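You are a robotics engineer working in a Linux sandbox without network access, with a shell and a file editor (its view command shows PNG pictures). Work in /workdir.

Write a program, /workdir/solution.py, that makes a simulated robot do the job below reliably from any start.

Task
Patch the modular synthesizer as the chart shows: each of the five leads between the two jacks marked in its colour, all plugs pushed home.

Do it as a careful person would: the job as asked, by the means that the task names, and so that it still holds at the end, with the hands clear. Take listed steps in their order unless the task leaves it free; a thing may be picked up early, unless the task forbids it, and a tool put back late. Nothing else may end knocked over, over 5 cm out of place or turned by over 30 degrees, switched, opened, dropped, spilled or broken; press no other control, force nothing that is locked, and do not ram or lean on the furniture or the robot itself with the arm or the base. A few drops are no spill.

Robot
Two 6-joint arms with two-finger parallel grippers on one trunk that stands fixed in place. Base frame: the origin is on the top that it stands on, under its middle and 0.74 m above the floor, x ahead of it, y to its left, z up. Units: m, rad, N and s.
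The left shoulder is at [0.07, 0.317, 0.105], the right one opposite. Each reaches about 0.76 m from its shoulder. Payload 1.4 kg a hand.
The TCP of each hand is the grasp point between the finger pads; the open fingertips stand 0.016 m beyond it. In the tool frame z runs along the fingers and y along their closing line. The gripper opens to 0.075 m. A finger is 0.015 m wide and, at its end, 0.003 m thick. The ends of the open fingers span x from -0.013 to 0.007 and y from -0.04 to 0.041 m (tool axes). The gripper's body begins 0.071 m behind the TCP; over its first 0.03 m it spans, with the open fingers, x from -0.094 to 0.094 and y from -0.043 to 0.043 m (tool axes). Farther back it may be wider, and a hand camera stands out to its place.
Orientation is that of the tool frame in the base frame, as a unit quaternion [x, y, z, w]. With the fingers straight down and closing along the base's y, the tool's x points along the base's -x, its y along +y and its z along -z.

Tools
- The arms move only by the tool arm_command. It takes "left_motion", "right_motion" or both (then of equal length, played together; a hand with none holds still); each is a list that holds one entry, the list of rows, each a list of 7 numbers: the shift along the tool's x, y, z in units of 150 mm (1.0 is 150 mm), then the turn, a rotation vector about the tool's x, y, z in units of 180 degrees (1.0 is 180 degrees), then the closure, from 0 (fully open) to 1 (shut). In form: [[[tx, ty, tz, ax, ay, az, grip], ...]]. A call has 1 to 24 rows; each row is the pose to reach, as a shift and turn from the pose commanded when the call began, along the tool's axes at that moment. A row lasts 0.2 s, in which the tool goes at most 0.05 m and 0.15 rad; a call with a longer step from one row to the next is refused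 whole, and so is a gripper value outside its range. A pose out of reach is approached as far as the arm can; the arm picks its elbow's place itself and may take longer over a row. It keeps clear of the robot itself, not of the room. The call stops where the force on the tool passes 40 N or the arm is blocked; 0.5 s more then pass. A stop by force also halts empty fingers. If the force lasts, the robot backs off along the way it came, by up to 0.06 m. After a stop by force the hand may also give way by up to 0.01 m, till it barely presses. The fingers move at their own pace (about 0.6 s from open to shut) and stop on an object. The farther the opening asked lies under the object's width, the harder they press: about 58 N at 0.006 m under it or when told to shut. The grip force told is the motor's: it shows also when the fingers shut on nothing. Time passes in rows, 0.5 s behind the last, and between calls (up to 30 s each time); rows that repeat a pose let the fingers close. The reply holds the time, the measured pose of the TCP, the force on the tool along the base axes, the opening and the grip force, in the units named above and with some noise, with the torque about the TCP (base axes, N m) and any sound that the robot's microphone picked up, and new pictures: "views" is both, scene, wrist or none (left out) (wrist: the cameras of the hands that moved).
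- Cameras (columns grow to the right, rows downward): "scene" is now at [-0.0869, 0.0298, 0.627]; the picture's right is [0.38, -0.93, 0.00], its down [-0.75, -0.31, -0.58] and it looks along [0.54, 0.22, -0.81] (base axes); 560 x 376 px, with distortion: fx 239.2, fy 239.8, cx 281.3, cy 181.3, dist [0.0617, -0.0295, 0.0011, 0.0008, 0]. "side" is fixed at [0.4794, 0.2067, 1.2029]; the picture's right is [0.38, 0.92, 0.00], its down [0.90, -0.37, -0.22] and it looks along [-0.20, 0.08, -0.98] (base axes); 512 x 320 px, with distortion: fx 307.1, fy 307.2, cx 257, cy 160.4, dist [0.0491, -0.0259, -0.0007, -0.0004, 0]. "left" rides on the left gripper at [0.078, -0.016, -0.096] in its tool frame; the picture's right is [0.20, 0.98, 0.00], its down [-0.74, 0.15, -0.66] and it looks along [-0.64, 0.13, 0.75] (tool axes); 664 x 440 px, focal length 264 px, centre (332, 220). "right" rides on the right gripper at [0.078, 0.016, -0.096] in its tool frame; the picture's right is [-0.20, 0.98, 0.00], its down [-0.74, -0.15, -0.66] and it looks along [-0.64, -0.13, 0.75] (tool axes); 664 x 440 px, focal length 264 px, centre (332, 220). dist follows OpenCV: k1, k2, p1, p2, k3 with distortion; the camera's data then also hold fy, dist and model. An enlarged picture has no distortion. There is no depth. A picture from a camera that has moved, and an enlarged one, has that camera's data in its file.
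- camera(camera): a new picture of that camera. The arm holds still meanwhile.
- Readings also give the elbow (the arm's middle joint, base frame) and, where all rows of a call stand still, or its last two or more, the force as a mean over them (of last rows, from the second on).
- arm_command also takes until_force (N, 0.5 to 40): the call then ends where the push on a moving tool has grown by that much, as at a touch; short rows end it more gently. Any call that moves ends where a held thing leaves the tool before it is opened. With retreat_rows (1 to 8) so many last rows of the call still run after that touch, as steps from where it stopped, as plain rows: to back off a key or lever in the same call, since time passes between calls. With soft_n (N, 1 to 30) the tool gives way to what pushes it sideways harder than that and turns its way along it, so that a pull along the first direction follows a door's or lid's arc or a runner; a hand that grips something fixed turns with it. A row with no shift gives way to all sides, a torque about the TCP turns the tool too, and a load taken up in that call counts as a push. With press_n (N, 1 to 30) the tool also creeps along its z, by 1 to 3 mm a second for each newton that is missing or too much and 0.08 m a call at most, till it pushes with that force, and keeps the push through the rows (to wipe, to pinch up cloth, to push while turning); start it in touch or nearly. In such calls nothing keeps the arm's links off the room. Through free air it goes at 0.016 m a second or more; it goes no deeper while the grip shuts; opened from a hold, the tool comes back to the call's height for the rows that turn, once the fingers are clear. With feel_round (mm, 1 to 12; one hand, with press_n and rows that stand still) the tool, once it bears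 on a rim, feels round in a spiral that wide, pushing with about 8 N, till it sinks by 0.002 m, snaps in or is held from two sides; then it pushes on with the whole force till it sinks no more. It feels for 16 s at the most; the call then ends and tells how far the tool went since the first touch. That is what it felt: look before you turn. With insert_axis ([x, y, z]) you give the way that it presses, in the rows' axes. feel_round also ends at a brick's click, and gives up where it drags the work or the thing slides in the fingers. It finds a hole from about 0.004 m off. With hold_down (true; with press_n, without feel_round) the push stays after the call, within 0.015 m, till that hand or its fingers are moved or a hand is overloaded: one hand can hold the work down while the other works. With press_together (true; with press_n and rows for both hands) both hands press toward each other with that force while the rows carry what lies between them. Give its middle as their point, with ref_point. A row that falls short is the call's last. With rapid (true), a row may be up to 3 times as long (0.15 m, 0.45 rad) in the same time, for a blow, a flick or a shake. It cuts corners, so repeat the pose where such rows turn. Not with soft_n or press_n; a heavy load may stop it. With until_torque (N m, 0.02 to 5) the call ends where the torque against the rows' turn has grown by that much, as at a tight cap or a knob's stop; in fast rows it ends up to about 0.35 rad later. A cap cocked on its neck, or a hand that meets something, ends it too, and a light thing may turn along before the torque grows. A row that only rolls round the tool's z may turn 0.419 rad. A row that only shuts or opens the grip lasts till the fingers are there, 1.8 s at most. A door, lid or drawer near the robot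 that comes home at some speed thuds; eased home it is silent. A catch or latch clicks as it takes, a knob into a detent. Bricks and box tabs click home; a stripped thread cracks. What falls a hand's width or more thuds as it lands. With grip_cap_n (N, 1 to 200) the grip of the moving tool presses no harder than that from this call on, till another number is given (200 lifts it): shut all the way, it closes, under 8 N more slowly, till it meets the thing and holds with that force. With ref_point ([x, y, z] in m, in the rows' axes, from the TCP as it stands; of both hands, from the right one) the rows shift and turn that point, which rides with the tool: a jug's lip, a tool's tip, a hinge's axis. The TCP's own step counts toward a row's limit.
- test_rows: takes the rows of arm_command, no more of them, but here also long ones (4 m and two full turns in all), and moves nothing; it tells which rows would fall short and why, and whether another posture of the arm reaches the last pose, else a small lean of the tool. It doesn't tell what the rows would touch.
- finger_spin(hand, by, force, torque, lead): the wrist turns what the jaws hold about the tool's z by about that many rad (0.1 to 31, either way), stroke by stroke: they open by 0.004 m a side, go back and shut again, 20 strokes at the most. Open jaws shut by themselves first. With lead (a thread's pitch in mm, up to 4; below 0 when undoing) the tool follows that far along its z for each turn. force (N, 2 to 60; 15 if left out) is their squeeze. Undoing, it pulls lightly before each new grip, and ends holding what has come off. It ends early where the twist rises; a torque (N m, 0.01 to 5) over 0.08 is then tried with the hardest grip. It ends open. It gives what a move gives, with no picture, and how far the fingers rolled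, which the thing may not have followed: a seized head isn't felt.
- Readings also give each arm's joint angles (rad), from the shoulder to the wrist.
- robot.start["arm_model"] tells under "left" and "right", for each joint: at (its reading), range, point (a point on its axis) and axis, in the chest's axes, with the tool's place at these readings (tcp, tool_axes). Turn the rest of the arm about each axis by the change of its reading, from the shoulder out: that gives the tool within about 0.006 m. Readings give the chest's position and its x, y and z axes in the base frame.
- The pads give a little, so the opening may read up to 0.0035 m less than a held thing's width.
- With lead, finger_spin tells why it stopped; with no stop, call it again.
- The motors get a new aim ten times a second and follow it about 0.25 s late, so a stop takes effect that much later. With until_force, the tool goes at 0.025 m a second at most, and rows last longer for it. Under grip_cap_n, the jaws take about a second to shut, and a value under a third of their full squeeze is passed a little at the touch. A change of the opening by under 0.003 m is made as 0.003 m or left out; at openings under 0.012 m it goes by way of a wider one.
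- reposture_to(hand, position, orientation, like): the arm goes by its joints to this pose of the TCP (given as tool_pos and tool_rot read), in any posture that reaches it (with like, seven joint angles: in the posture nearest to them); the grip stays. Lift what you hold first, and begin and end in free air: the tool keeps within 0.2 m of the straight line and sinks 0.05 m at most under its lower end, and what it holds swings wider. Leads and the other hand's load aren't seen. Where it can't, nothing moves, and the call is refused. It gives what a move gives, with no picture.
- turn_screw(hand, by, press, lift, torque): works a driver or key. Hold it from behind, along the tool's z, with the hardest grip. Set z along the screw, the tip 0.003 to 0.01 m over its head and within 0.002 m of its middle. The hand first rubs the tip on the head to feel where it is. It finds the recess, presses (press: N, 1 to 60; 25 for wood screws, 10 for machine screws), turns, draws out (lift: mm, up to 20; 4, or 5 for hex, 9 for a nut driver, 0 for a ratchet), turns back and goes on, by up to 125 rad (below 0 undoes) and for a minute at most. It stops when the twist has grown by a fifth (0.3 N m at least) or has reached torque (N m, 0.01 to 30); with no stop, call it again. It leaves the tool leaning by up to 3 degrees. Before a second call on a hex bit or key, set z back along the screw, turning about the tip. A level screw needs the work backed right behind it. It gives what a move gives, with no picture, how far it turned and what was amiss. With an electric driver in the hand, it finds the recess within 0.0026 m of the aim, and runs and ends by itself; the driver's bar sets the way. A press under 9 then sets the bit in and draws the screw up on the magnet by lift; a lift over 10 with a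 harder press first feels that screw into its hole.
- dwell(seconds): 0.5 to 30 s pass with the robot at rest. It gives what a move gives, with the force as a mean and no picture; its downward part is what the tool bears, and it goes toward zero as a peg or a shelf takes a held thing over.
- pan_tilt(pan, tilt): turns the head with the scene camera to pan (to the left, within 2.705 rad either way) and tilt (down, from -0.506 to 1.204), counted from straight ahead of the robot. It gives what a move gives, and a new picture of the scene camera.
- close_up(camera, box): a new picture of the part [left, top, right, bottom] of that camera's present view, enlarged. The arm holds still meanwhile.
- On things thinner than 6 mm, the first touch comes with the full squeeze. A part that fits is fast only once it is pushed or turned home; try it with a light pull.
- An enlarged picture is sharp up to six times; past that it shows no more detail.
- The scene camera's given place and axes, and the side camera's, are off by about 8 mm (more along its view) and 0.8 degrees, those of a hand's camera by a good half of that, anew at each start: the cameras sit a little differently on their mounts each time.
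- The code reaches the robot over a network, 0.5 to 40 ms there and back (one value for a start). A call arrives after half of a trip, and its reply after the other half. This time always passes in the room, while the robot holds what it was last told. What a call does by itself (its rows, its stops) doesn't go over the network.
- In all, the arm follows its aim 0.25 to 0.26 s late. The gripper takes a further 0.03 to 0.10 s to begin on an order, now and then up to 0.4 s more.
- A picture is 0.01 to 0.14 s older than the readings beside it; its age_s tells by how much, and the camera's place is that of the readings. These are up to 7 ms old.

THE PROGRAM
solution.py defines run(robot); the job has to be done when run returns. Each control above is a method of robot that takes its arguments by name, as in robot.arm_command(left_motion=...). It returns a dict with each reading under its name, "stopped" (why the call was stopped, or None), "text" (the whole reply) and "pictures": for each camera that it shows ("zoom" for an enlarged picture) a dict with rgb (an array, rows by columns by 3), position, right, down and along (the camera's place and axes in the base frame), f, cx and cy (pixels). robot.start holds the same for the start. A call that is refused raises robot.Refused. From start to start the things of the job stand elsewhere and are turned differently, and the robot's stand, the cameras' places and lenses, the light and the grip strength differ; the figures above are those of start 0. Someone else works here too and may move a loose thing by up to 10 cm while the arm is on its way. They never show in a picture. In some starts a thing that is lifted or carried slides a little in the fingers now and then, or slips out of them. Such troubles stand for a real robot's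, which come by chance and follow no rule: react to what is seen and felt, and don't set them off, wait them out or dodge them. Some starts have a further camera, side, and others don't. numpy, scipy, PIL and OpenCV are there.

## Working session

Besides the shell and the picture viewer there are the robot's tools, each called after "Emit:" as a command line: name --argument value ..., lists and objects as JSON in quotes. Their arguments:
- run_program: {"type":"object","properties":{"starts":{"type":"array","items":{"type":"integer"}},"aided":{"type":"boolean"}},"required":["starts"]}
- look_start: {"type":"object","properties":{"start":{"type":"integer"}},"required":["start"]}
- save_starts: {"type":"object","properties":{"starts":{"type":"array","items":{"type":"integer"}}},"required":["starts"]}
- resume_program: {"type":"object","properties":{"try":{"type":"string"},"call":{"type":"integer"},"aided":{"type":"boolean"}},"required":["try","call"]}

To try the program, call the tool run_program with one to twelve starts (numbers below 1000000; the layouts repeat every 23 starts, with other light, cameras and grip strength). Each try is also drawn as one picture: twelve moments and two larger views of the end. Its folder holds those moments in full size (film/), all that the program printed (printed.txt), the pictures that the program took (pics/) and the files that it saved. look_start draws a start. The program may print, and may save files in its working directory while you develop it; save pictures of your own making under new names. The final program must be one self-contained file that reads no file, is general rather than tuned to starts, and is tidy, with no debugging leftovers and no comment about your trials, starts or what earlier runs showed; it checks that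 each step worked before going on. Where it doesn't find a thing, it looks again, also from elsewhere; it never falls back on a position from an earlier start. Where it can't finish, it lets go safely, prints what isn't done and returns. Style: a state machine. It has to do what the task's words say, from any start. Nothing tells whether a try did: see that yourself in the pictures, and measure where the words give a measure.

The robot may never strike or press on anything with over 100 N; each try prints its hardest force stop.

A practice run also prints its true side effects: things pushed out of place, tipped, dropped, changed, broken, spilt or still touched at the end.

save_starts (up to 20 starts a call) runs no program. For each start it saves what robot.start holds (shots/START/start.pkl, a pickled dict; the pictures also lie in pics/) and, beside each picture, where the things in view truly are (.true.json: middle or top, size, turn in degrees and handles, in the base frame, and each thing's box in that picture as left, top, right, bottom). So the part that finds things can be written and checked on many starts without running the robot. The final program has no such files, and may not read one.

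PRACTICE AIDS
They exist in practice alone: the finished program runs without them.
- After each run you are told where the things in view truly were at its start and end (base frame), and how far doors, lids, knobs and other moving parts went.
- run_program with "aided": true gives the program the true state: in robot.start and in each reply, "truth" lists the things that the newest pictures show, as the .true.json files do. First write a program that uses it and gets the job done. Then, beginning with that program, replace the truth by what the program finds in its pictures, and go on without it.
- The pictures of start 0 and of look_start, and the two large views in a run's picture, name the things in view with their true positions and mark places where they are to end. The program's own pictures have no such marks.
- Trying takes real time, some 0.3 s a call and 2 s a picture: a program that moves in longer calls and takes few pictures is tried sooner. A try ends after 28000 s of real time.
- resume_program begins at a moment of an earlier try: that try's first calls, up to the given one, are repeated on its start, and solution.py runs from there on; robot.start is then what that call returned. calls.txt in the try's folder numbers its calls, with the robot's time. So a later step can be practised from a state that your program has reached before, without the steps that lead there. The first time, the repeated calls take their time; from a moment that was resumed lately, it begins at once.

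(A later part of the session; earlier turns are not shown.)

```bash
cd /workdir && sed -n 420,815p src/h_job.py
```

```text
            self.shunned_rots.append(before.pose.R)
        return self.approach if found else self.search

    def close_in(self):
        """Come down to just over the plug, and look once more."""
        arm, plug = self.arm, self.grip.plug
        arm.jaws = self.grip.opening
        arm.go(backed(self.grip.pose, LOW))
        plugs = self.room.loose_plugs(arm.look(plug.middle, 2.0), self.colour, plug.middle, 0.04, plug)
        misses = [np.linalg.norm(seen.middle - plug.middle) + 0.02 * np.linalg.norm(seen.axis - plug.axis) for seen in plugs]
        if plugs and min(misses) < 0.02:
            self.grip = self.grip.renewed(self.room, plugs[np.argmin(misses)])
        elif plugs and plugs[0].score > plug.score - 0.1 and self.choose_grip(plugs[:1], self.room):
            arm.go(hover_pose(arm, arm.aim.shifted(LOW * arm.aim.R[:, 2])))
            return self.approach
        arm.go(backed(self.grip.pose, LOW))
        arm.go(arm.corrected(backed(self.grip.pose, LOW)))
        return self.take

    def take(self):
        arm, grip, self.snags, self.farther, self.spot = self.arm, self.grip, 0, np.zeros(3), None
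        way_up = [backed(grip.pose, LOW), hover_pose(arm, grip.pose)]
        self.pinch(grip, min(2 * self.tries[arm.side, grip.at], 4) if grip.afloat(self.room) else 5)
        if not self.holding():
            self.tries[arm.side, grip.at] += 1
            self.shunned_rots.append(grip.pose.R)
            arm.set_jaws(max(grip.opening, arm.opening + 0.006))
            arm.follow(way_up)
            return self.approach
        self.held = plug_in_hand(self.colour, pitch_in_hand(grip.plug.moved(grip.pose.inverse())), PINCH, grip.at)
        seated, self.shunned_rots = self.seated_ends(), []
        end = self.room.jack_point(seated[0], PLUG_LENGTH - SHAFT_LENGTH) if seated else grip.plug.point(0.15)
        self.cord = Cord(arm.kin, arm.aim, end, bool(seated), wrap(bearing(-grip.plug.axis) - bearing(end - arm.aim.p)))
        self.proceed(arm, way_up)
        return self.choose_jack if grip.to_insert else self.lay_down

    def lay_down(self):
        """Put the held plug on the table, where the left hand can take it afresh."""
        self.attempt("move the plug", 4)
        arm = self.arm
        drop = best_drop(self.room, arm, self.held, self.cord, self.clutter, self.cord_in_front())
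        if drop is None:
            raise Hitch("no place to lay the plug")
        plug = self.held.moved(drop)
        self.travel(arm, hover_pose(arm, drop))
        self.whereabouts[self.colour] = plug.middle
        arm.follow([backed(drop, LOW), drop], step=0.012)
        arm.set_jaws(WORK_OPENING)
        self.held = None
        arm.follow([backed(drop, LOW), hover_pose(arm, drop)])
        if self.in_doubt:
            return self.lift_clear
        self.make_way(self.left)
        plug = Plug(self.colour, plug.middle * [1, 1, 0] + UP * BARREL_RADIUS, heading(bearing(plug.axis)), 1.0)
        return self.approach if self.choose_grip([plug], self.room) else self.search

    def choose_jack(self):
        """The first plug of a lead goes where it leaves the second one near the case, with cord to spare."""
        side = np.sign(self.room.panel.into(self.grip.plug.middle)[1])
        free = [jack for jack in self.marked[self.colour] if jack not in self.room.seated]
        self.jack = min(free, key=lambda jack: abs(CASE_Y - side * jack_place(jack)[1] - 0.11))
        self.measure_held()
        return self.turn_plug

    def turn_plug(self):
        """Swing the plug in the fingers, against a side of the case, till it points along them."""
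        arm, room, swings = self.left, self.room, self.tries["turn the plug"]
        inwards = -heading(arm.kin.outward(room.jack_point(self.jack)))
        panel = self.panel if self.tries["meet the jack"] else room.panel.shifted(0.008 * inwards)
        wanted = np.radians(np.interp(arm.kin.radius(panel.out(jack_place(self.jack))), [0.09, 0.145], [0, 7]))
        if -0.25 < pitch_in_hand(self.held) < 0.5:
            ideal = plug_in_hand(self.colour, wanted, pinch_on(self.held), np.linalg.norm(self.held.tip - pinch_on(self.held)))
            cost, self.stance = best_stance(room, arm, panel, self.held, self.cord, self.jack)
            if cost < best_stance(room, arm, panel, ideal, self.cord, self.jack)[0] + 0.4 * (swings + 1):
                return self.carry
        if swings > self.tries["jammed"] and pitch_in_hand(self.held) > 0.4:
            self.tries["jammed"] = swings
            return self.lay_down
        self.attempt("turn the plug", 5)
        pivot = best_pivot(room, arm, self.held, self.cord, wanted, self.clutter, self.shunned_spots)
        if pivot is None:
            raise Hitch("no room to turn the plug")
        self.travel(arm, pivot.pose(0, -0.022))
        arm.set_jaws(0.0, grip_cap_n=2)
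        with suppress(Hitch):
            self.swing(self.meet_case(pivot, wanted), wanted)
        arm.set_jaws(0.0, hold=1, grip_cap_n=200)
        self.spot = pivot.spot
        self.leave_case(pivot)
        self.measure_held()
        if pitch_in_hand(self.held) < -0.25:
            self.shunned_spots.append(pivot.spot)
        return self.turn_plug

    def carry(self):
        """Bring the plug over its jack; where the loop could fall against the arm's foot, with the cord turned away from it."""
        arm, room = self.left, self.room
        self.panel, height = room.panel, 0.06 if room.seated else 0.035
        if self.cord.fixed and not self.tries["meet the jack"] and sum(jack_place(jack)[0] for jack in self.marked[self.colour]) < 0:
            side = np.sign(room.panel.into(arm.pose.p)[1] - jack_place(self.jack)[1])
            for jack, facing in (((2 - 2 * side, 2), 75), (self.jack, 105)):
                R = hand_rot(arm.kin.outward(room.jack_point(jack)) - side * np.radians(facing))
                self.travel(arm, arm.kin.eased(upright_pose(room.panel, self.held, R, jack, height), 0.03))
        self.travel(arm, arm.kin.eased(upright_pose(room.panel, self.held, self.stance, self.jack, height), 0.03))
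        arm.go(entry_pose(arm, room.panel, self.held, self.stance, self.jack, 0.02)[0], step=0.015)
        return self.take_aim

    def take_aim(self):
        """Over the jack, see where the plug sits in the hand and where the panel lies under it."""
        self.attempt("meet the jack", 5)
        arm, pitch = self.left, pitch_in_hand(self.held)
        self.measure_held()
        self.measure_panel(afresh=True)
        tipped = max(entry_pose(arm, self.panel, self.held, self.stance, self.jack, h)[1] for h in (0.004, -ENTRY_DEPTH))
        if abs(pitch_in_hand(self.held) - pitch) > 0.14 or tipped > MOST_TIPPED:
            self.proceed(arm, plumb_line(arm, (0.02, 0.04)))
            return self.turn_plug
        return self.align

    def align(self):
        """Bring the tip just over the jack, by the hand's camera."""
        arm, arm.snapped = self.left, False
        for height in (0.012, 0.008) + (0.0055,) * 5:
            arm.go(arm.corrected(entry_pose(arm, self.panel, self.held, self.stance, self.jack, height)[0]))
            touching = arm.lag(-UP) > 0.007
            if height < 0.006 or touching:
                self.measure_panel()
                miss = np.hypot(*self.tip_over_jack()[:2])
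                if miss < 0.0008 or touching:
                    break
        return self.enter if miss < 0.0025 else self.back_off

    def enter(self):
        """Feed the tip into the jack, as far as it goes with a light push."""
        arm = self.left
        arm.go(arm.corrected(entry_pose(arm, self.panel, self.held, self.stance, self.jack, -ENTRY_DEPTH)[0]), step=0.003)
        self.feed(ENTRY_FORCE)
        if self.has_entered():
            return self.check
        height, eye = self.tip_over_jack()[2], self.panel.into(arm.pose.out(arm.mount.p))[2]
        if abs(height) < 0.0055:
            change = (self.held.tip - arm.mount.p) * height / (eye - height)
            self.held, self.farther = self.held.shifted(change), self.farther + change
        return self.feel

    def feel(self):
        """Let the tip, which bears on the jack's rim, feel round for the hole."""
        arm = self.left
        with suppress(Hitch):
            arm.go(arm.aim, hold=2, press_n=ENTRY_FORCE, feel_round=4 + self.tries["meet the jack"],
                   insert_axis=[float(v) for v in -self.panel.R[:, 2] @ arm.aim.R])
        arm.settle()
        self.feed(1.5 * ENTRY_FORCE)
        return self.check if self.has_entered() else self.back_off

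    def back_off(self):
        """Lift the tip off the panel for a new try; if it does not come up, it is in the jack after all."""
        arm, start = self.left, self.left.pose
        arm.go(start.shifted(0.006 * self.panel.R[:, 2]), step=0.004)
        if arm.lag(UP) > 0.0045 and np.hypot(*self.tip_over_jack()[:2]) < 0.005:
            arm.go(start)
            self.room.seated[self.jack], self.depth = self.colour, 0.009
            return self.check
        arm.follow([start.shifted(0.012 * self.panel.R[:, 2]),
                    entry_pose(arm, self.panel, self.held, self.stance, self.jack, 0.02)[0]], step=0.008)
        return self.take_aim

    def revisit(self):
        """Come down over a plug that stands in its jack but is not home."""
        arm, room = self.left, self.room
        self.arm, self.pinch_at, self.panel, self.depth, arm.snapped = arm, PINCH_AT, room.panel, ENTRY_DEPTH, False
        facings = arm.kin.outward(room.jack_point(self.jack)) + np.radians(np.arange(75, 286, 15))
        holds = press_holds(room, arm, room.panel, self.colour, facings, self.jack)
        if not holds:
            raise Hitch("the jack is out of reach")
        _, hold, R = min(holds, key=lambda option: option[0] + shunning(option[2], self.shunned_rots))
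        self.shunned_rots.append(R)
        self.make_way(arm)
        arm.jaws = REGRIP_OPENING
        self.travel(arm, arm.kin.eased(upright_pose(room.panel, hold, R, self.jack, 0.06), 0.03))
        arm.go(entry_pose(arm, room.panel, hold, R, self.jack, 0.03)[0], step=0.015)
        self.measure_panel(afresh=True)
        arm.go(arm.corrected(entry_pose(arm, self.panel, hold, R, self.jack, 0.0)[0]), step=0.008)
        self.held = hold
        return self.check

    def check(self):
        """Open the fingers, so that the plug stands free in its jack, and see whether it is home."""
        arm = self.left
        arm.set_jaws(REGRIP_OPENING + 0.002)
        view, seen = self.measure_panel()
        plug = standing_plug(view, self.colour, self.panel, self.jack)
        self.sighted = seen and plug.score > 0.4
        if self.sighted:
            self.depth = min(SHAFT_LENGTH - plug.rise, SHAFT_LENGTH)
        if arm.snapped and not (self.sighted and plug.rise > 2 * HOME_RISE) \
                or self.sighted and plug.rise < HOME_RISE and self.presses[self.jack] > 1 and self.tries["press the plug home"]:
            return self.withdraw
        if self.tries["press the plug home"] and self.depth > SHAFT_LENGTH - 0.008 \
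                and self.choose_cord(caught_cords(view, self.panel, self.jack)):
            return self.free_cord
        return self.regrip

    def free_cord(self):
        """Draw out the cord that is caught under the standing plug's barrel and keeps it from going home."""
        arm, self.held = self.left, None
        self.hitches[self.colour] += 1
        self.proceed(arm, plumb_line(arm, (0.02, 0.04)))
        self.take_cord()
        if self.holding():
            rest, drawn = arm.pose.shifted(0.002 * UP), 0.0
            for force in np.arange(2.0, CORD_FORCE + 1, 2.0):
                drawn = max(arm.bear(rest, PINCH, self.outwards, drawn, force), 0.0)
                if drawn > 0.015:
                    break
            arm.go(Pose(arm.pose.p + 0.006 * UP, rest.R), step=0.008, turn=0.06)
        arm.set_jaws(REGRIP_OPENING)
        return self.lift_clear

    def regrip(self):
        """Take the standing plug anew, so that the fingers do not jam it in the jack."""
        arm, room = self.left, self.room
        self.attempt("press the plug home", 5)
        facings = bearing(arm.pose.R[:, 0]) + np.radians(np.arange(-24, 25, 8))
        holds = [(cost + turn_between(R, arm.pose.R), hold, R)
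                 for cost, hold, R in press_holds(room, arm, self.panel, self.colour, facings, self.jack)]
        if not holds:
            raise Hitch("no room to press the plug")
        holds.sort(key=lambda option: option[0])
        for _, hold, R in holds[:12] + holds[:1]:
            if arm.reaches([pressing_pose(arm, self.panel, hold, R, self.jack, SHAFT_LENGTH, FULL_FORCE)]):
                break
        self.held = hold
        target = upright_pose(self.panel, hold, R, self.jack, -min(self.depth + 0.004 * self.tries["missed"], SHAFT_LENGTH))
        arm.go(arm.corrected(target), step=0.006, turn=0.06)
        arm.go(arm.corrected(target))
        arm.set_jaws(0.0, hold=2)
        if self.holding():
            return self.press
        if self.depth == SHAFT_LENGTH and not self.sighted:
            del room.seated[self.jack]
            raise Hitch("the plug has left the jack")
        self.depth = SHAFT_LENGTH
        self.tries["missed"] += 1
        return self.check

    def press(self):
        """Push straight down the jack, harder and harder, till the plug snaps home."""
        arm, arm.snapped = self.left, False
        rest, sunk, force = arm.aim, 0.0, ENTRY_FORCE
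        self.presses[self.jack] += 1
        with suppress(Hitch):
            for _ in range(16):
                before, done = sunk, arm.snapped
                sunk = self.push(rest, sunk + 0.002, force)
                spare = MOST_FORCE - max(force, arm.force)
                if done or spare < 1.5 and sunk - before < 0.001 or self.depth + sunk > SHAFT_LENGTH + 0.008:
                    break
                force = max(force, 18.0) if arm.snapped else force + min(5.0 * (sunk - before < 0.003), spare / 2 + 0.5)
            sunk = self.push(rest, sunk, 2.0)
        self.depth = min(self.depth + sunk, SHAFT_LENGTH)
        return self.check

    def withdraw(self):
        """Note the plug as home, and where the panel lies as the left arm reckons it; if that is far off, it may have moved."""
        room = self.room
        shift = (self.panel.out(jack_place(self.jack) + 0.1 * UP) - room.jack_point(self.jack)) * [1, 1, 0]
        if self.home and (np.linalg.norm(shift) > 0.02 or abs(bearing(room.panel.R.T @ self.panel.R[:, 0])) > 0.14):
            self.in_doubt = True
        else:
            room.shift(shift * 1.5 / (1 + len(room.seated)))
        self.home.add(self.jack)
        self.held, self.setbacks, self.eyes, self.shunned_spots = None, 0, [], []
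        side = np.sign(room.panel.into(self.whereabouts.get(self.colour, room.panel.p))[1])
        self.whereabouts[self.colour] = room.panel.out([0.07, side * (CASE_Y + 0.07), -PANEL_Z])
        return self.lift_clear

    def lift_clear(self):
        """Raise the empty hand over the cords."""
        self.proceed(self.arm, plumb_line(self.arm, np.arange(0.02, CLEAR_HEIGHT + 0.01 - self.arm.aim.p[2], 0.02)))
        return self.choose_lead

    def shed(self):
        """Slip the hand out from under a cord that lies over it: sink, tip and move aside."""
        arm = self.arm
        ahead, lean, turn = SHEDS[self.snags % len(SHEDS)]
        self.snags += 1
        start, facing = arm.kin.eased(arm.aim, 0.0) or arm.pose, bearing(arm.aim.R[:, 0])
        for share in (1.0, 0.7, 0.4):
            place = (start.p + share * ahead * heading(facing)) * [1, 1, 0] + 0.145 * UP
            goal = arm.kin.eased(Pose(place, hand_rot(facing + share * np.radians(turn), share * np.radians(lean))))
            if goal and self.room.clearance(arm, goal, arm.jaws) > 0.005:
                self.proceed(arm, arm.kin.sweep([start, goal]))
                break
        return self.lift_clear

    def recover(self):
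        """After a hitch: lay a held plug on the table or, failing that, on what is below it; open the fingers."""
        arm, self.pinch_at = self.arm, CORD_AT
        if self.held is not None and self.holding() and self.jack not in self.room.seated:
            self.tries["recover"] += 1
            if self.tries["recover"] == 1:
                self.tries["move the plug"] = 0
                arm.set_jaws(0.0, grip_cap_n=200)
                self.proceed(arm, plumb_line(arm, (0.015, 0.03)))
                return self.lay_down
            if self.tries["recover"] == 2:
                self.proceed(arm, list(takewhile(lambda pose: self.room.clearance(arm, pose, 0.014, self.held) > 0.002,
                                                 plumb_line(arm, -np.arange(0.01, 0.3, 0.01)))))
        if self.held is not None:
            self.whereabouts[self.colour], self.held = arm.pose.p * [1, 1, 0], None
        arm.set_jaws(WORK_OPENING, grip_cap_n=200)
        return self.lift_clear

    def inspect(self):
        """With the arms out of the way, see whether the synthesizer has moved and how the plugs sit."""
        room = self.room
        self.go_to_rest()
        self.in_doubt, self.inspected = False, True
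        view = self.head.look(room.panel.p + 0.02 * UP, 0.18)
        panel, rings = fit_panel(view, search_panel(view, self.head_panel, room.free_jacks(), 0.1, 0.2), JACKS, 0.01)
        if len(rings.keys() & room.free_jacks()) < 0.6 * len(room.free_jacks()):
            return self.choose_lead
        shift, turn = (panel.p - self.head_panel.p) * [1, 1, 0], bearing(self.head_panel.R.T @ panel.R[:, 0])
        if np.linalg.norm(shift) > 0.007 or abs(turn) > 0.04:
            self.head_panel, room.panel = panel, Pose(room.panel.p + shift, exp_rot(UP * turn) @ room.panel.R)
        plugs = {jack: standing_plug(view, colour, panel, jack) for colour in ORDER for jack in self.marked[colour]}
        usual = np.median([plug.rise for plug in plugs.values() if plug.score > 0.6] + [0.0008] * 2)
        for jack, plug in plugs.items():
            bare = rings.get(jack, 0) > 0.85 and not (plug.score > 0.75 and plug.rise > 0.008)
            if bare and plug.score < 0.4:
                room.seated.pop(jack, None)
                self.home.discard(jack)
            elif plug.score > 0.6 and not bare:
                room.seated[jack] = plug.colour
                if jack in self.home and plug.rise > usual + 0.0012 * (1 + self.doubts[jack]):
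                    self.doubts[jack] += 1
                    self.home.discard(jack)
        return self.choose_lead

    def tidy(self):
        """See whether the loop of a cord hangs against the left arm's foot; if so, choose how to lay it over backwards."""
        room, kin = self.room, self.left.kin
        self.hauls["foot"] += 1
        cords = self.trace_cords(0.0)
        gaps = {jack: min(kin.radius(point) + (point[2] > FOOT_HEIGHT) for point in cord) for jack, cord in cords.items()}
        for colour in {room.seated[jack] for jack, gap in gaps.items() if gap < FOOT_ROOM}:
            first, second = (room.jack_point(jack) for jack in self.marked[colour])
            across = unit(np.cross(second - first, UP))
            away = 0.12 * across * np.sign(across @ (first - kin.base)) + 0.15 * UP
            aims = {jack: partial(laying_goals, room.jack_point(jack) + away) for jack in self.marked[colour] if jack in cords}
            if self.choose_haul(cords, aims):
                return self.haul
        return self.finish

    def finish(self):
        """Park the arms; the left one turned back, which takes its shoulder farthest from the cords."""
        self.go_to_rest()
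        self.travel(self.left, post(self.left, 2.4, 0.29, 0.24, 25))
        return None

    def after(self, trouble):
        """The state that follows a hitch."""
        self.setbacks, self.in_doubt = self.setbacks + 1, bool(self.marked)
        if self.setbacks > MOST_SETBACKS and self.held is None:
            return None
        if isinstance(trouble, Snag) and self.held is None:
            self.arm = trouble.args[0]
            if self.room.seated and self.arm is self.left:
                return self.shed
        if isinstance(trouble, Snag) and self.spot is not None:
            self.shunned_spots += [self.spot, self.spot]
        self.hitches[self.colour] += 1
        return self.recover

    def report(self):
        if not self.marked:
            print("Not done: the synthesizer or its chart was not found, so no lead is patched.")
        for colour, jacks in self.marked.items():
            missing = sum(jack not in self.home for jack in jacks)
            if missing:
                print(f"Not done: {missing} of the {colour} lead's two plugs not home.")


def run(robot):
    job = Job(robot)
    state, steps = job.survey, 0
    while state is not None:
        steps += 1
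        if steps == MOST_STEPS:
            job.hitches.update(dict.fromkeys(ORDER, MOST_HITCHES))
        try:
            state = state()
        except (Hitch, robot.Refused, ValueError, cv2.error) as trouble:
            state = job.after(trouble)
    job.report()
```

```bash
cd /workdir && cat src/g_plan.py
```

```text
# ------------------------------------------------------------------ choosing grips and places

WORK_OPENING, REGRIP_OPENING, HOVER, LOW = 0.033, 0.024, 0.065, 0.022
MOST_PITCH, LAST_SLANT, MOST_TIPPED = np.radians([104, 14, 13])
ENTRY_DEPTH, ENTRY_FORCE, FULL_FORCE, MOST_FORCE, CORD_FORCE = 0.012, 9.0, 30.0, 37.0, 12.0
# Ways from the top of a seated plug in which its cord may be drawn out.
HAUL_WAYS = np.array([heading(way) * np.cos(rise) + UP * np.sin(rise)
                      for way in np.radians(np.arange(0, 360, 15)) for rise in np.radians([12, 25, 40])])


def tightness(gap):
    """The cost of coming near to things."""
    return 40 * np.maximum(0.015 - gap, 0)


def shunning(rots, shunned):
    """The cost of orientations that are like those which did not work."""
    return 0.5 * sum(turn_between(rots, R) < 0.4 for R in shunned)


def backed(pose, distance):
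    """The pose drawn back along the fingers."""
    return pose.shifted(-distance * pose.R[:, 2])


class Grip:
    """How the hand of `arm` takes a plug, `at` a distance behind its tip; `gaps` are those to the two open pads.

    With `to_insert`, the plug is to be swung along the fingers and put in; otherwise it is only to be moved.
    """

    def __init__(self, arm, plug, at, gaps, to_insert):
        self.arm, self.plug, self.at, self.gaps, self.to_insert = arm, plug, at, gaps, to_insert
        self.point, self.radius, self.pose = plug.point(at), RADIUS_AT[at], None
        self.opening = 2 * self.radius + sum(gaps)

    def afloat(self, room):
        """Whether the lead hangs so high there that the fingers need not go down to what is under it."""
        return self.point[2] - room.level_at(self.point) > (0.022 if abs(self.plug.axis[2]) > 0.35 else 0.04)

    def places(self, room, rots):
        """For each orientation, the tool's place with the lead between the pads and, unless it is afloat, the fingertips down."""
        places = self.point - rots @ (PINCH + [0, (self.gaps[0] - self.gaps[1]) / 2, 0])
        if self.afloat(room):
            return places + 0.004 * rots[:, :, 2]
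        corners = [(FINGER_END[k] + [0, self.radius + 0.001, 0]) * [1, side, 1] for k in range(3) for side in (-1, 1)]
        sunk = max(room.level_at(self.point), self.point[2] - 0.011) - places[:, 2] - (rots[:, 2] @ np.transpose(corners)).min(axis=1)
        return places - (sunk / np.maximum(-rots[:, 2, 2], 0.5))[:, None] * rots[:, :, 2]

    def renewed(self, room, plug):
        """The same grip on the plug as it is seen now."""
        grip = Grip(self.arm, plug, self.at, self.gaps, self.to_insert)
        grip.pose = Pose(grip.places(room, self.pose.R[None])[0], self.pose.R)
        return grip

    def is_near(self, other):
        return self.arm is other.arm and turn_between(self.pose.R, other.pose.R) < 0.6 \
            and np.linalg.norm(self.pose.p - other.pose.p) < 0.06

    def litter_cost(self, litter, rots):
        """The cost of other leads' parts that lie under the fingers or between them."""
        x, y = (rots[:, :, k] @ (litter - self.point).T for k in (0, 1))
        low, high = self.radius + np.array(self.gaps) + 0.004
        return np.minimum(0.06 * np.sum((np.abs(x) < 0.012) & (y > -low) & (y < high), axis=1), 4.0)

    def fouling_cost(self, course, rots):
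        """The cost of having a finger come down on the `course` of the cord that it is to take, which pushes that away."""
        x, y, z = (rots[:, :, k] @ (course - self.point).T for k in range(3))
        up, aside = 0.012 - z, np.abs(y) - self.opening / 2
        return 1.5 * np.any((up > 0) & (x < 0.013) & (x > -0.014 - 0.7 * up) & (aside > -0.005) & (aside < 0.006 + 0.4 * up), axis=1)


def pad_gaps(at):
    """The ways to open the fingers round a part of a lead, each with its cost: wide, narrow, or close on one side."""
    wide = WORK_OPENING / 2 - RADIUS_AT[at]
    return [((wide, wide), 0.0), ((0.005, 0.005), 0.4), ((0.0015, 0.009), 0.7), ((0.009, 0.0015), 0.7)]


def hover_pose(arm, pose):
    """From where a grip's pose is approached: back along the fingers, tipped as far as the reach demands."""
    return arm.kin.eased(backed(pose, HOVER)) or backed(pose, LOW)


def grip_room(room, arm, pose, opening):
    """The least gap on the way down to a grip's pose."""
    if arm.kin.slack(pose) < 0.04 or arm.kin.slack(backed(pose, LOW)) < 0.02:
        return -1.0
    gap = room.clearance(arm, pose, opening, touching=True)
    if gap < 0:
        return gap
    return min(gap, *(room.clearance(arm, *stage, touching=True) for stage in
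                      ((pose, 0.004), (backed(pose, LOW), opening), (hover_pose(arm, pose), opening))))


GRIP_ROTS = np.array([exp_rot(heading(facing) * roll) @ hand_rot(facing, lean)
                      for facing in np.radians(np.arange(0, 360, 8)) for lean in np.radians(np.arange(-40, 31, 8))
                      for roll in np.radians(np.arange(-32, 33, 8))])


def best_grip(room, grip, forwards=0.0, present=None, shunned=(), litter=(), limit=np.inf, course=()):
    """The cost and tool pose of the best way to make a grip, if there is one that costs less than `limit`.

    `forwards` is the cost of having the tip of a plug to insert on the camera's side. The hand's orientation
    stays near the `present` one and away from those `shunned`; the fingers keep off the `litter` and the cord's `course`.
    """
    arm, axis = grip.arm, grip.plug.axis
    rots = exp_rot(UP * bearing(axis)) @ GRIP_ROTS
    x, y, z = (axis @ rots).T
    skew, pitch, roll = np.abs(np.arcsin(np.clip(y, -1, 1))), np.arctan2(x, z), np.abs(np.arcsin(rots[:, 2, 1]))
    end_on = np.abs(rots @ unit(backed(Pose(PINCH, np.eye(3)), -2 * LOW).p - arm.mount.p) @ axis)
    costs = 1.0 * skew + 2.5 * skew ** 2 + (0.4 if grip.afloat(room) else 1.0) * (1.2 * roll + 2 * roll ** 2) \
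        + 0.3 * np.abs(np.arcsin(rots[:, 2, 0])) + 12 * np.maximum(end_on - 0.87, 0) + np.where(skew > 0.55, np.inf, 0)
    if grip.to_insert:
        costs += 0.6 * np.maximum(np.abs(pitch) - 1.25, 0) + 0.2 * (pitch < -0.2) + forwards * (pitch > 0.4) \
            + np.where(np.abs(pitch) > MOST_PITCH, np.inf, 0)
    if present is not None:
        costs += 0.3 * turn_between(rots, present)
    costs += shunning(rots, shunned)
    rots, costs = rots[costs < limit], costs[costs < limit]
    if len(litter):
        costs += grip.litter_cost(litter, rots)
    if len(course):
        costs += grip.fouling_cost(course, rots)
    places, (spheres, radii) = grip.places(room, rots), hand_spheres(arm, Pose(0 * UP, np.eye(3)), grip.opening)
    points = places[:, None] + np.swapaxes(rots @ spheres.T, 1, 2)
    gaps = (np.minimum(room.distance(points), room.case_distance(points) + BRUSH * (radii < 0.006)) - radii)
    gaps = gaps[:, 8 * bool(room.level_at(grip.point)):].min(axis=1)
    bounds, best = costs + np.where(gaps > 0, tightness(gaps), np.inf), (limit, None)
    for k in np.argsort(bounds):
        if bounds[k] >= best[0]:
            break
        pose = Pose(places[k], rots[k])
        gap = grip_room(room, arm, pose, grip.opening)
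        if gap > 0:
            best = cheapest([best, (costs[k] + tightness(gap) + 2 * max(0.12 - arm.kin.slack(backed(pose, LOW)), 0), pose)])
    return best


def cord_grip(arm, point, way, gaps):
    """A grip on a cord that runs along `way` through a point."""
    return Grip(arm, Plug(None, point + (CORD_AT - BARREL_MIDDLE) * way, way), CORD_AT, gaps, False)


def haul_path(room, grip, top, goal):
    """Poses that carry a gripped cord high over the `top` of its plug to a goal; None if there is no room.

    The hand does not turn, which would wind the cord round a finger.
    """
    arm, reach = grip.arm, np.linalg.norm(goal - top)

    def pose(point, height):
        R = hand_rot(np.clip(arm.kin.facing(grip.pose), *(arm.kin.outward(point) + np.radians([72, 288]))))
        return arm.kin.eased(Pose(point * [1, 1, 0] + height * UP - R @ PINCH, R))

    corners = [grip.pose, backed(grip.pose, 0.01), pose(grip.point, max(grip.point[2] + 0.01, 0.13))]
    for point in np.linspace(grip.point, goal, 4)[1:-1]:
        corners.append(pose(point, top[2] + np.clip(reach ** 2 - np.sum((point - top)[:2] ** 2), 0.03 ** 2, 0.09 ** 2) ** 0.5))
    corners.append(pose(goal, goal[2]))
    path = all(corners) and arm.kin.sweep(corners)
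    return path if path and min(room.clearance(arm, stage, 0.004, touching=True) for stage in path) > 0 else None


def haul_reach(k):
    """How far from its plug the k-th point of a traced cord can be carried without pulling at it."""
    return 0.85 * k * CORD_STEP - 0.018


def laying_goals(place, cord, k):
    """Where to carry the k-th point of a cord to lay its loop over towards a place, as a list of (cost, goal)."""
    way = place - cord[0]
    return [(8 * (CORD_LENGTH - k * CORD_STEP), cord[0] + unit(way) * min(haul_reach(k), np.linalg.norm(way)))]


def dragging_goals(room, place, cord, k):
    """Where to carry the k-th point of a cord to drag its loose plug to a place on the table, as a list of (cost, goal)."""
    goals, tip = cord[0] + haul_reach(k) * HAUL_WAYS, cord[-1] + PLUG_LENGTH * unit(cord[-1] - cord[-4])
    offsets, rest = (tip - goals) * [1, 1, 0], (len(cord) - 1 - k) * CORD_STEP + PLUG_LENGTH
    spans = np.minimum(np.linalg.norm(offsets, axis=1), np.sqrt(np.maximum(rest ** 2 - goals[:, 2] ** 2, 0)))
    tips = goals * [1, 1, 0] + unit(offsets) * spans[:, None]
    costs = 15 * np.linalg.norm(tips - place, axis=1) + 25 * np.maximum(0.03 - room.case_distance(tips), 0) \
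        + 30 * np.maximum(0.07 - np.linalg.norm((tips - tip)[:, :2], axis=1), 0) \
        + 10 * rest + 8 * np.linalg.norm((goals - place)[:, :2], axis=1)
    return [(costs[n], goals[n]) for n in np.argsort(costs)[:6]]


def best_haul(room, arm, cords, aims, shunned):
    """The best grip on a traced cord, off the `shunned` points, and the path on which to carry it.

    For each jack whose cord may be taken, `aims` holds the function that gives the goals for a point of that cord.
    """
    points, options = np.concatenate([np.linspace(cord[:-1], cord[1:], 6).reshape(-1, 3) for cord in cords.values()]), []
    for jack, (gaps, narrow) in product(aims, pad_gaps(CORD_AT)[:2]):
        for k in range(9, min(len(cords[jack]) - 2, int(0.8 * CORD_LENGTH / CORD_STEP)), 2):
            extra = narrow + 0.8 * sum(np.linalg.norm(cords[jack][k] - point) < 0.025 for point in shunned)
            options.append(([(cost + extra, goal) for cost, goal in aims[jack](cords[jack], k)], cords[jack], k, gaps))
    best = (np.inf, None, None)
    for goals, cord, k, gaps in sorted(options, key=lambda option: option[0][0][0]):
        if goals[0][0] >= best[0]:
            break
        grip = cord_grip(arm, cord[k], unit(cord[k + 2] - cord[k - 2]), gaps)
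        own = np.linalg.norm(points[:, None] - cord[k - 5:k + 6], axis=2).min(axis=1) < 0.006
        litter = points[~own & (points[:, 2] > cord[k, 2] - 0.015)]
        effort, grip.pose = best_grip(room, grip, litter=litter, limit=best[0] - goals[0][0], course=cord)
        for cost, goal in goals:
            path = grip.pose and cost + effort < best[0] and haul_path(room, grip, cord[0], goal)
            if path:
                best = cheapest([best, (cost + effort + abs(unit(path[-1].into(cord[0]))[1]), grip, path)])
    return best[1:]


def best_drop(room, arm, held, cord, clutter, outwards):
    """The tool pose that lays a held plug on the table, at a free place that the left hand reaches with ease.

    With `outwards`, the plug points away from that arm, whose hand can then take it with the cord on the camera's side.
    """
    left, now = room.arms[0], held.moved(arm.pose)
    places, rots = [], []
    for x in np.arange(-0.06, 0.13, 0.02):
        for y in np.outer([-1, 1], CASE_Y + np.arange(0.06, 0.19, 0.02)).ravel():
            place = room.panel.out([x, y, -PANEL_Z])
            cost = 1.5 * np.linalg.norm(place - now.middle) + 2 * (abs(y) - CASE_Y) \
                + 8 * max(abs(left.kin.radius(place) - 0.31) - 0.05, 0)
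            cost += 20 * cord.fixed * max(np.linalg.norm(place - cord.end) - 0.7 * CORD_LENGTH, 0)
            if len(clutter):
                cost += 20 * max(0.055 - np.linalg.norm(clutter - place, axis=1).min(), 0)
            places.append((cost, place))
    for facing in bearing(arm.pose.R[:, 0]) + np.radians(np.arange(0, 360, 15)):
        for lean in np.radians(np.arange(-40, 31, 10)):
            R = hand_rot(facing, lean)
            rots.append((0.35 * turn_between(R, arm.pose.R) + 1.5 * abs((R @ held.axis)[2]), R))
    costs = np.add.outer([cost for cost, _ in places], [cost for cost, _ in rots])
    pointing = np.array([bearing(R @ held.axis) for _, R in rots])
    for row, (_, place) in zip(costs, places):
        row += 0.6 * cord.fixed * np.abs(wrap(pointing - bearing(place - cord.end))) \
            + 3 * outwards * np.maximum(np.abs(wrap(pointing - left.kin.outward(place))) - 1.5, 0)
    best = (np.inf, None)
    for i, j in zip(*np.unravel_index(np.argsort(costs, axis=None)[:6000], costs.shape)):
        if costs[i, j] >= best[0]:
            break
        R = rots[j][1]
        drop = Pose(places[i][1] - R @ held.middle, R)
        lowest = min(drop.out([held.tip, held.point(PLUG_LENGTH)])[:, 2].min() - 0.003, -BARREL_RADIUS,
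                     drop.out(FINGER_END)[:, 2].min() - 0.001)
        drop = drop.shifted(-UP * lowest)
        gap = grip_room(room, arm, drop, WORK_OPENING) - BRUSH
        if gap > 0.003:
            ends = drop.out([held.tip, held.point(PLUG_LENGTH + 0.02)])
            cost = costs[i, j] + 30 * max(0.012 - gap, 0) + 30 * max(0.025 - room.case_distance(ends).min(), 0) \
                + 20 * cord.moved(drop).strain(held)
            best = cheapest([best, (cost, drop)])
    return best[1]


def lookout(room, arm, spot, earlier):
    """A pose with a clear view of the table round a spot, from elsewhere than the `earlier` eyes."""
    around = spot * [1, 1, 0] + grid(*[np.linspace(-0.08, 0.08, 7)] * 2).reshape(-1, 3)
    around = around[room.case_distance(around) > 0.005]
    sight, options = arm.mount.R @ unit([0, -0.2, 1]), []
    for facing, lean, distance in product(np.radians(np.arange(0, 360, 15)), np.radians(np.arange(-36, 37, 12)), (0.26, 0.33)):
        R = hand_rot(facing, lean)
        eye = spot - distance * R @ sight
        pose = Pose(eye - R @ arm.mount.p, R)
        cost = 2 * (1 + (R @ sight)[2]) + distance + 0.5 * np.linalg.norm(pose.p - arm.aim.p) \
            + 0.1 * abs(arm.kin.facing(pose) - arm.kin.facing(arm.aim)) + 5 * max(0.12 - pose.p[2], 0) \
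            + sum(8 * max(0.12 - np.linalg.norm(eye - other), 0) for other in earlier)
        options.append((cost + 3 * (1 - room.in_sight(eye, around, 0).sum() / max(len(around), 1)), pose))
    for _, pose in sorted(options, key=lambda option: option[0]):
        if arm.kin.slack(pose) > 0.1 and room.clearance(arm, pose, arm.jaws) > 0.025 \
                and room.cord_distance(hand_spheres(arm, pose, arm.jaws)[0]).min() > 0.01:
            return pose
    return None


class Pivot:
    """A swing of a lightly held plug about its tip, which bears on a side of the case, till it is nearly upright.

    The hand pushes along `push`. Slants of the plug and leans of the fingers are counted towards it.
    """

    def __init__(self, held, wanted, spot, push, first_lean, sign=None):
        self.pinch, self.push = pinch_on(held), push
        self.length = np.linalg.norm(held.tip - self.pinch)
        self.spot = spot + UP * np.clip(0.082 - self.length, 0.031, 0.042)
        self.sign = sign or np.sign(pitch_in_hand(held) - wanted)
        self.leans = first_lean, LAST_SLANT - self.sign * wanted
        self.slant = self.sign * pitch_in_hand(held) + first_lean

    def pose(self, share, beyond=0.0):
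        """The tool pose after a share of the swing, pushed on by `beyond`."""
        slant = np.interp(share, [0, 0.8], [max(self.slant, LAST_SLANT), LAST_SLANT])
        R = hand_rot(bearing(self.sign * self.push), self.sign * np.interp(share, [0.4, 1], self.leans))
        pinch = self.spot + self.length * (UP * np.cos(slant) - self.push * np.sin(slant))
        return Pose(pinch + beyond * self.push - R @ self.pinch, R)


def best_pivot(room, arm, held, cord, wanted, clutter, shunned):
    """The best way to swing a held plug to the pitch `wanted`, off the `shunned` spots; None if there is no room for it."""
    faces = [([x, side * (CASE_Y + 0.003)], [0, -side], 2 * abs(x - 0.04)) for side in (-1, 1) for x in np.arange(-0.04, 0.11, 0.02)]
    faces += [([CASE_X[0] - 0.003, y], [1, 0], 0.8 - 0.5 * cord.fixed) for y in np.outer([-1, 1], [0.10, 0.12, 0.135]).ravel()]
    options = []
    for (place, inwards, cost), skew, lean in product(faces, np.radians(np.arange(-36, 37, 9)), np.radians(np.arange(-30, 21, 10))):
        pivot = Pivot(held, wanted, room.panel.out([*place, -PANEL_Z]), exp_rot(UP * skew) @ room.panel.R @ [*inwards, 0], lean)
        start = pivot.pose(0, -0.022)
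        trailing = cord.moved(start)
        if LAST_SLANT < pivot.slant < 1.5 and trailing.strain(held) < 0.025:
            cost += 1.2 * max(pivot.slant - 0.95, 0) + 0.5 * abs(lean - pivot.leans[1]) + 0.5 * abs(skew) + skew ** 2 \
                + 2 * np.linalg.norm(start.p - arm.pose.p) + 25 * trailing.strain(held) + 0.15 * max(abs(trailing.winding) - np.pi, 0)
            cost += 0.5 * sum(np.linalg.norm((spot - pivot.spot)[:2]) < 0.03 for spot in shunned) \
                + 1.2 * room.overhang(arm, pivot.pose(1))
            cost += 0.6 * np.any(np.linalg.norm((clutter - pivot.spot + 0.02 * pivot.push)[:, :2], axis=1) < 0.03)
            options.append((cost, pivot))
    best = (np.inf, None)
    for cost, pivot in sorted(options, key=lambda option: option[0]):
        if cost >= best[0]:
            break
        slack = min(arm.kin.slack(pivot.pose(*at)) for at in ((0, -0.022), (0, 0.015), (1, 0.02), (1, -0.03)))
        if slack > 0.03:
            gap = min(room.clearance(arm, pivot.pose(*at), 0.014) + extra
                      for *at, extra in ((0, -0.022, 0), (0, 0, 0), (0.4, 0, 0.004), (1, 0, 0.008)))
            if gap > 0:
                best = cheapest([best, (cost + 60 * max(0.014 - gap, 0) + 3 * max(0.1 - slack, 0), pivot)])
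    return best[1]


def upright_pose(panel, held, R, jack, height):
    """The tool pose nearest to `R` that holds the plug square to the panel, its tip at a height over a jack."""
    R = least_rot(R @ held.axis, -panel.R[:, 2]) @ R
    return Pose(panel.out(jack_place(jack) + UP * height) - R @ held.tip, R)


def entry_pose(arm, panel, held, R, jack, height):
    """The upright pose, tipped about the plug's tip as little as the reach demands, and by what angle."""
    pose = upright_pose(panel, held, R, jack, height)
    tip, hinge = pose.out(held.tip), np.cross(heading(arm.kin.outward(pose.out(arm.kin.wrist))), UP)
    for angle in np.radians(sorted(np.arange(-7, 36), key=abs)):
        R = exp_rot(hinge * angle) @ pose.R
        if arm.kin.slack(Pose(tip - R @ held.tip, R)) > 0.02:
            return Pose(tip - R @ held.tip, R), abs(angle)
    return pose, np.inf


def pressing_pose(arm, panel, held, R, jack, depth, force):
    """The command that pushes the held plug straight down a jack, in which it is `depth` deep."""
    return arm.kin.loaded(upright_pose(panel, held, R, jack, -depth), held.middle, -force * panel.R[:, 2])


def press_holds(room, arm, panel, colour, facings, jack):
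    """Ways to hold a plug that stands in a jack for pressing it home, as (cost, plug in the hand, orientation).

    `panel` is where the arm reckons the panel to be.
    """
    holds = []
    for facing, pitch in product(facings, np.radians(np.arange(-24, 25, 4))):
        hold = plug_in_hand(colour, pitch, PINCH + [0.001, 0, 0], PINCH_AT + 0.002)
        pose = upright_pose(panel, hold, hand_rot(facing, -pitch), jack, -SHAFT_LENGTH)
        gap = room.as_seen(panel).clearance(arm, pose, REGRIP_OPENING, ignore=jack, reach=-0.1)
        if gap > 0:
            slack = min(arm.kin.slack(pressing_pose(arm, panel, hold, pose.R, jack, SHAFT_LENGTH, FULL_FORCE)),
                        arm.kin.slack(pose.shifted((SHAFT_LENGTH - ENTRY_DEPTH) * UP)) + 0.05)
            cost = 0.8 * abs(pitch) + 60 * max(0.01 - gap, 0) + 6 * max(0.15 - slack, 0) + 20 * max(0.02 - slack, 0)
            holds.append((cost, hold, pose.R))
    return holds


def best_stance(room, arm, panel, held, cord, jack):
    """The cost and orientation of the hand's best stance for putting the held plug into a jack of the panel."""
    options = []
    for facing in arm.kin.outward(room.jack_point(jack)) + np.radians(np.arange(75, 286, 7)):
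        R = hand_rot(facing, -pitch_in_hand(held))
        (above, tipped), (entered, bent) = (entry_pose(arm, panel, held, R, jack, h) for h in (0.004, -ENTRY_DEPTH))
        gap = min(room.as_seen(panel).clearance(arm, pose, REGRIP_OPENING) for pose in (above, entered))
        if gap > 0 and max(tipped, bent) < MOST_TIPPED:
            slack = arm.kin.slack(arm.kin.loaded(entered, held.middle, -ENTRY_FORCE * UP))
            cost = 60 * max(0.012 - gap, 0) + 4 * max(0.12 - slack, 0) + 3 * tipped + 8 * bent
            trailing = cord.moved(above)
            options.append((cost + 0.15 * abs(trailing.winding) + 25 * trailing.strain(held), facing, R))
    best = (np.inf, None)
    for cost, facing, R in sorted(options, key=lambda option: option[0])[:10]:
        holds = press_holds(room, arm, panel, held.colour, [facing], jack) if cost < best[0] else []
        if holds:
            best = cheapest([best, (cost + cheapest(holds)[0], R)])
    return best
```

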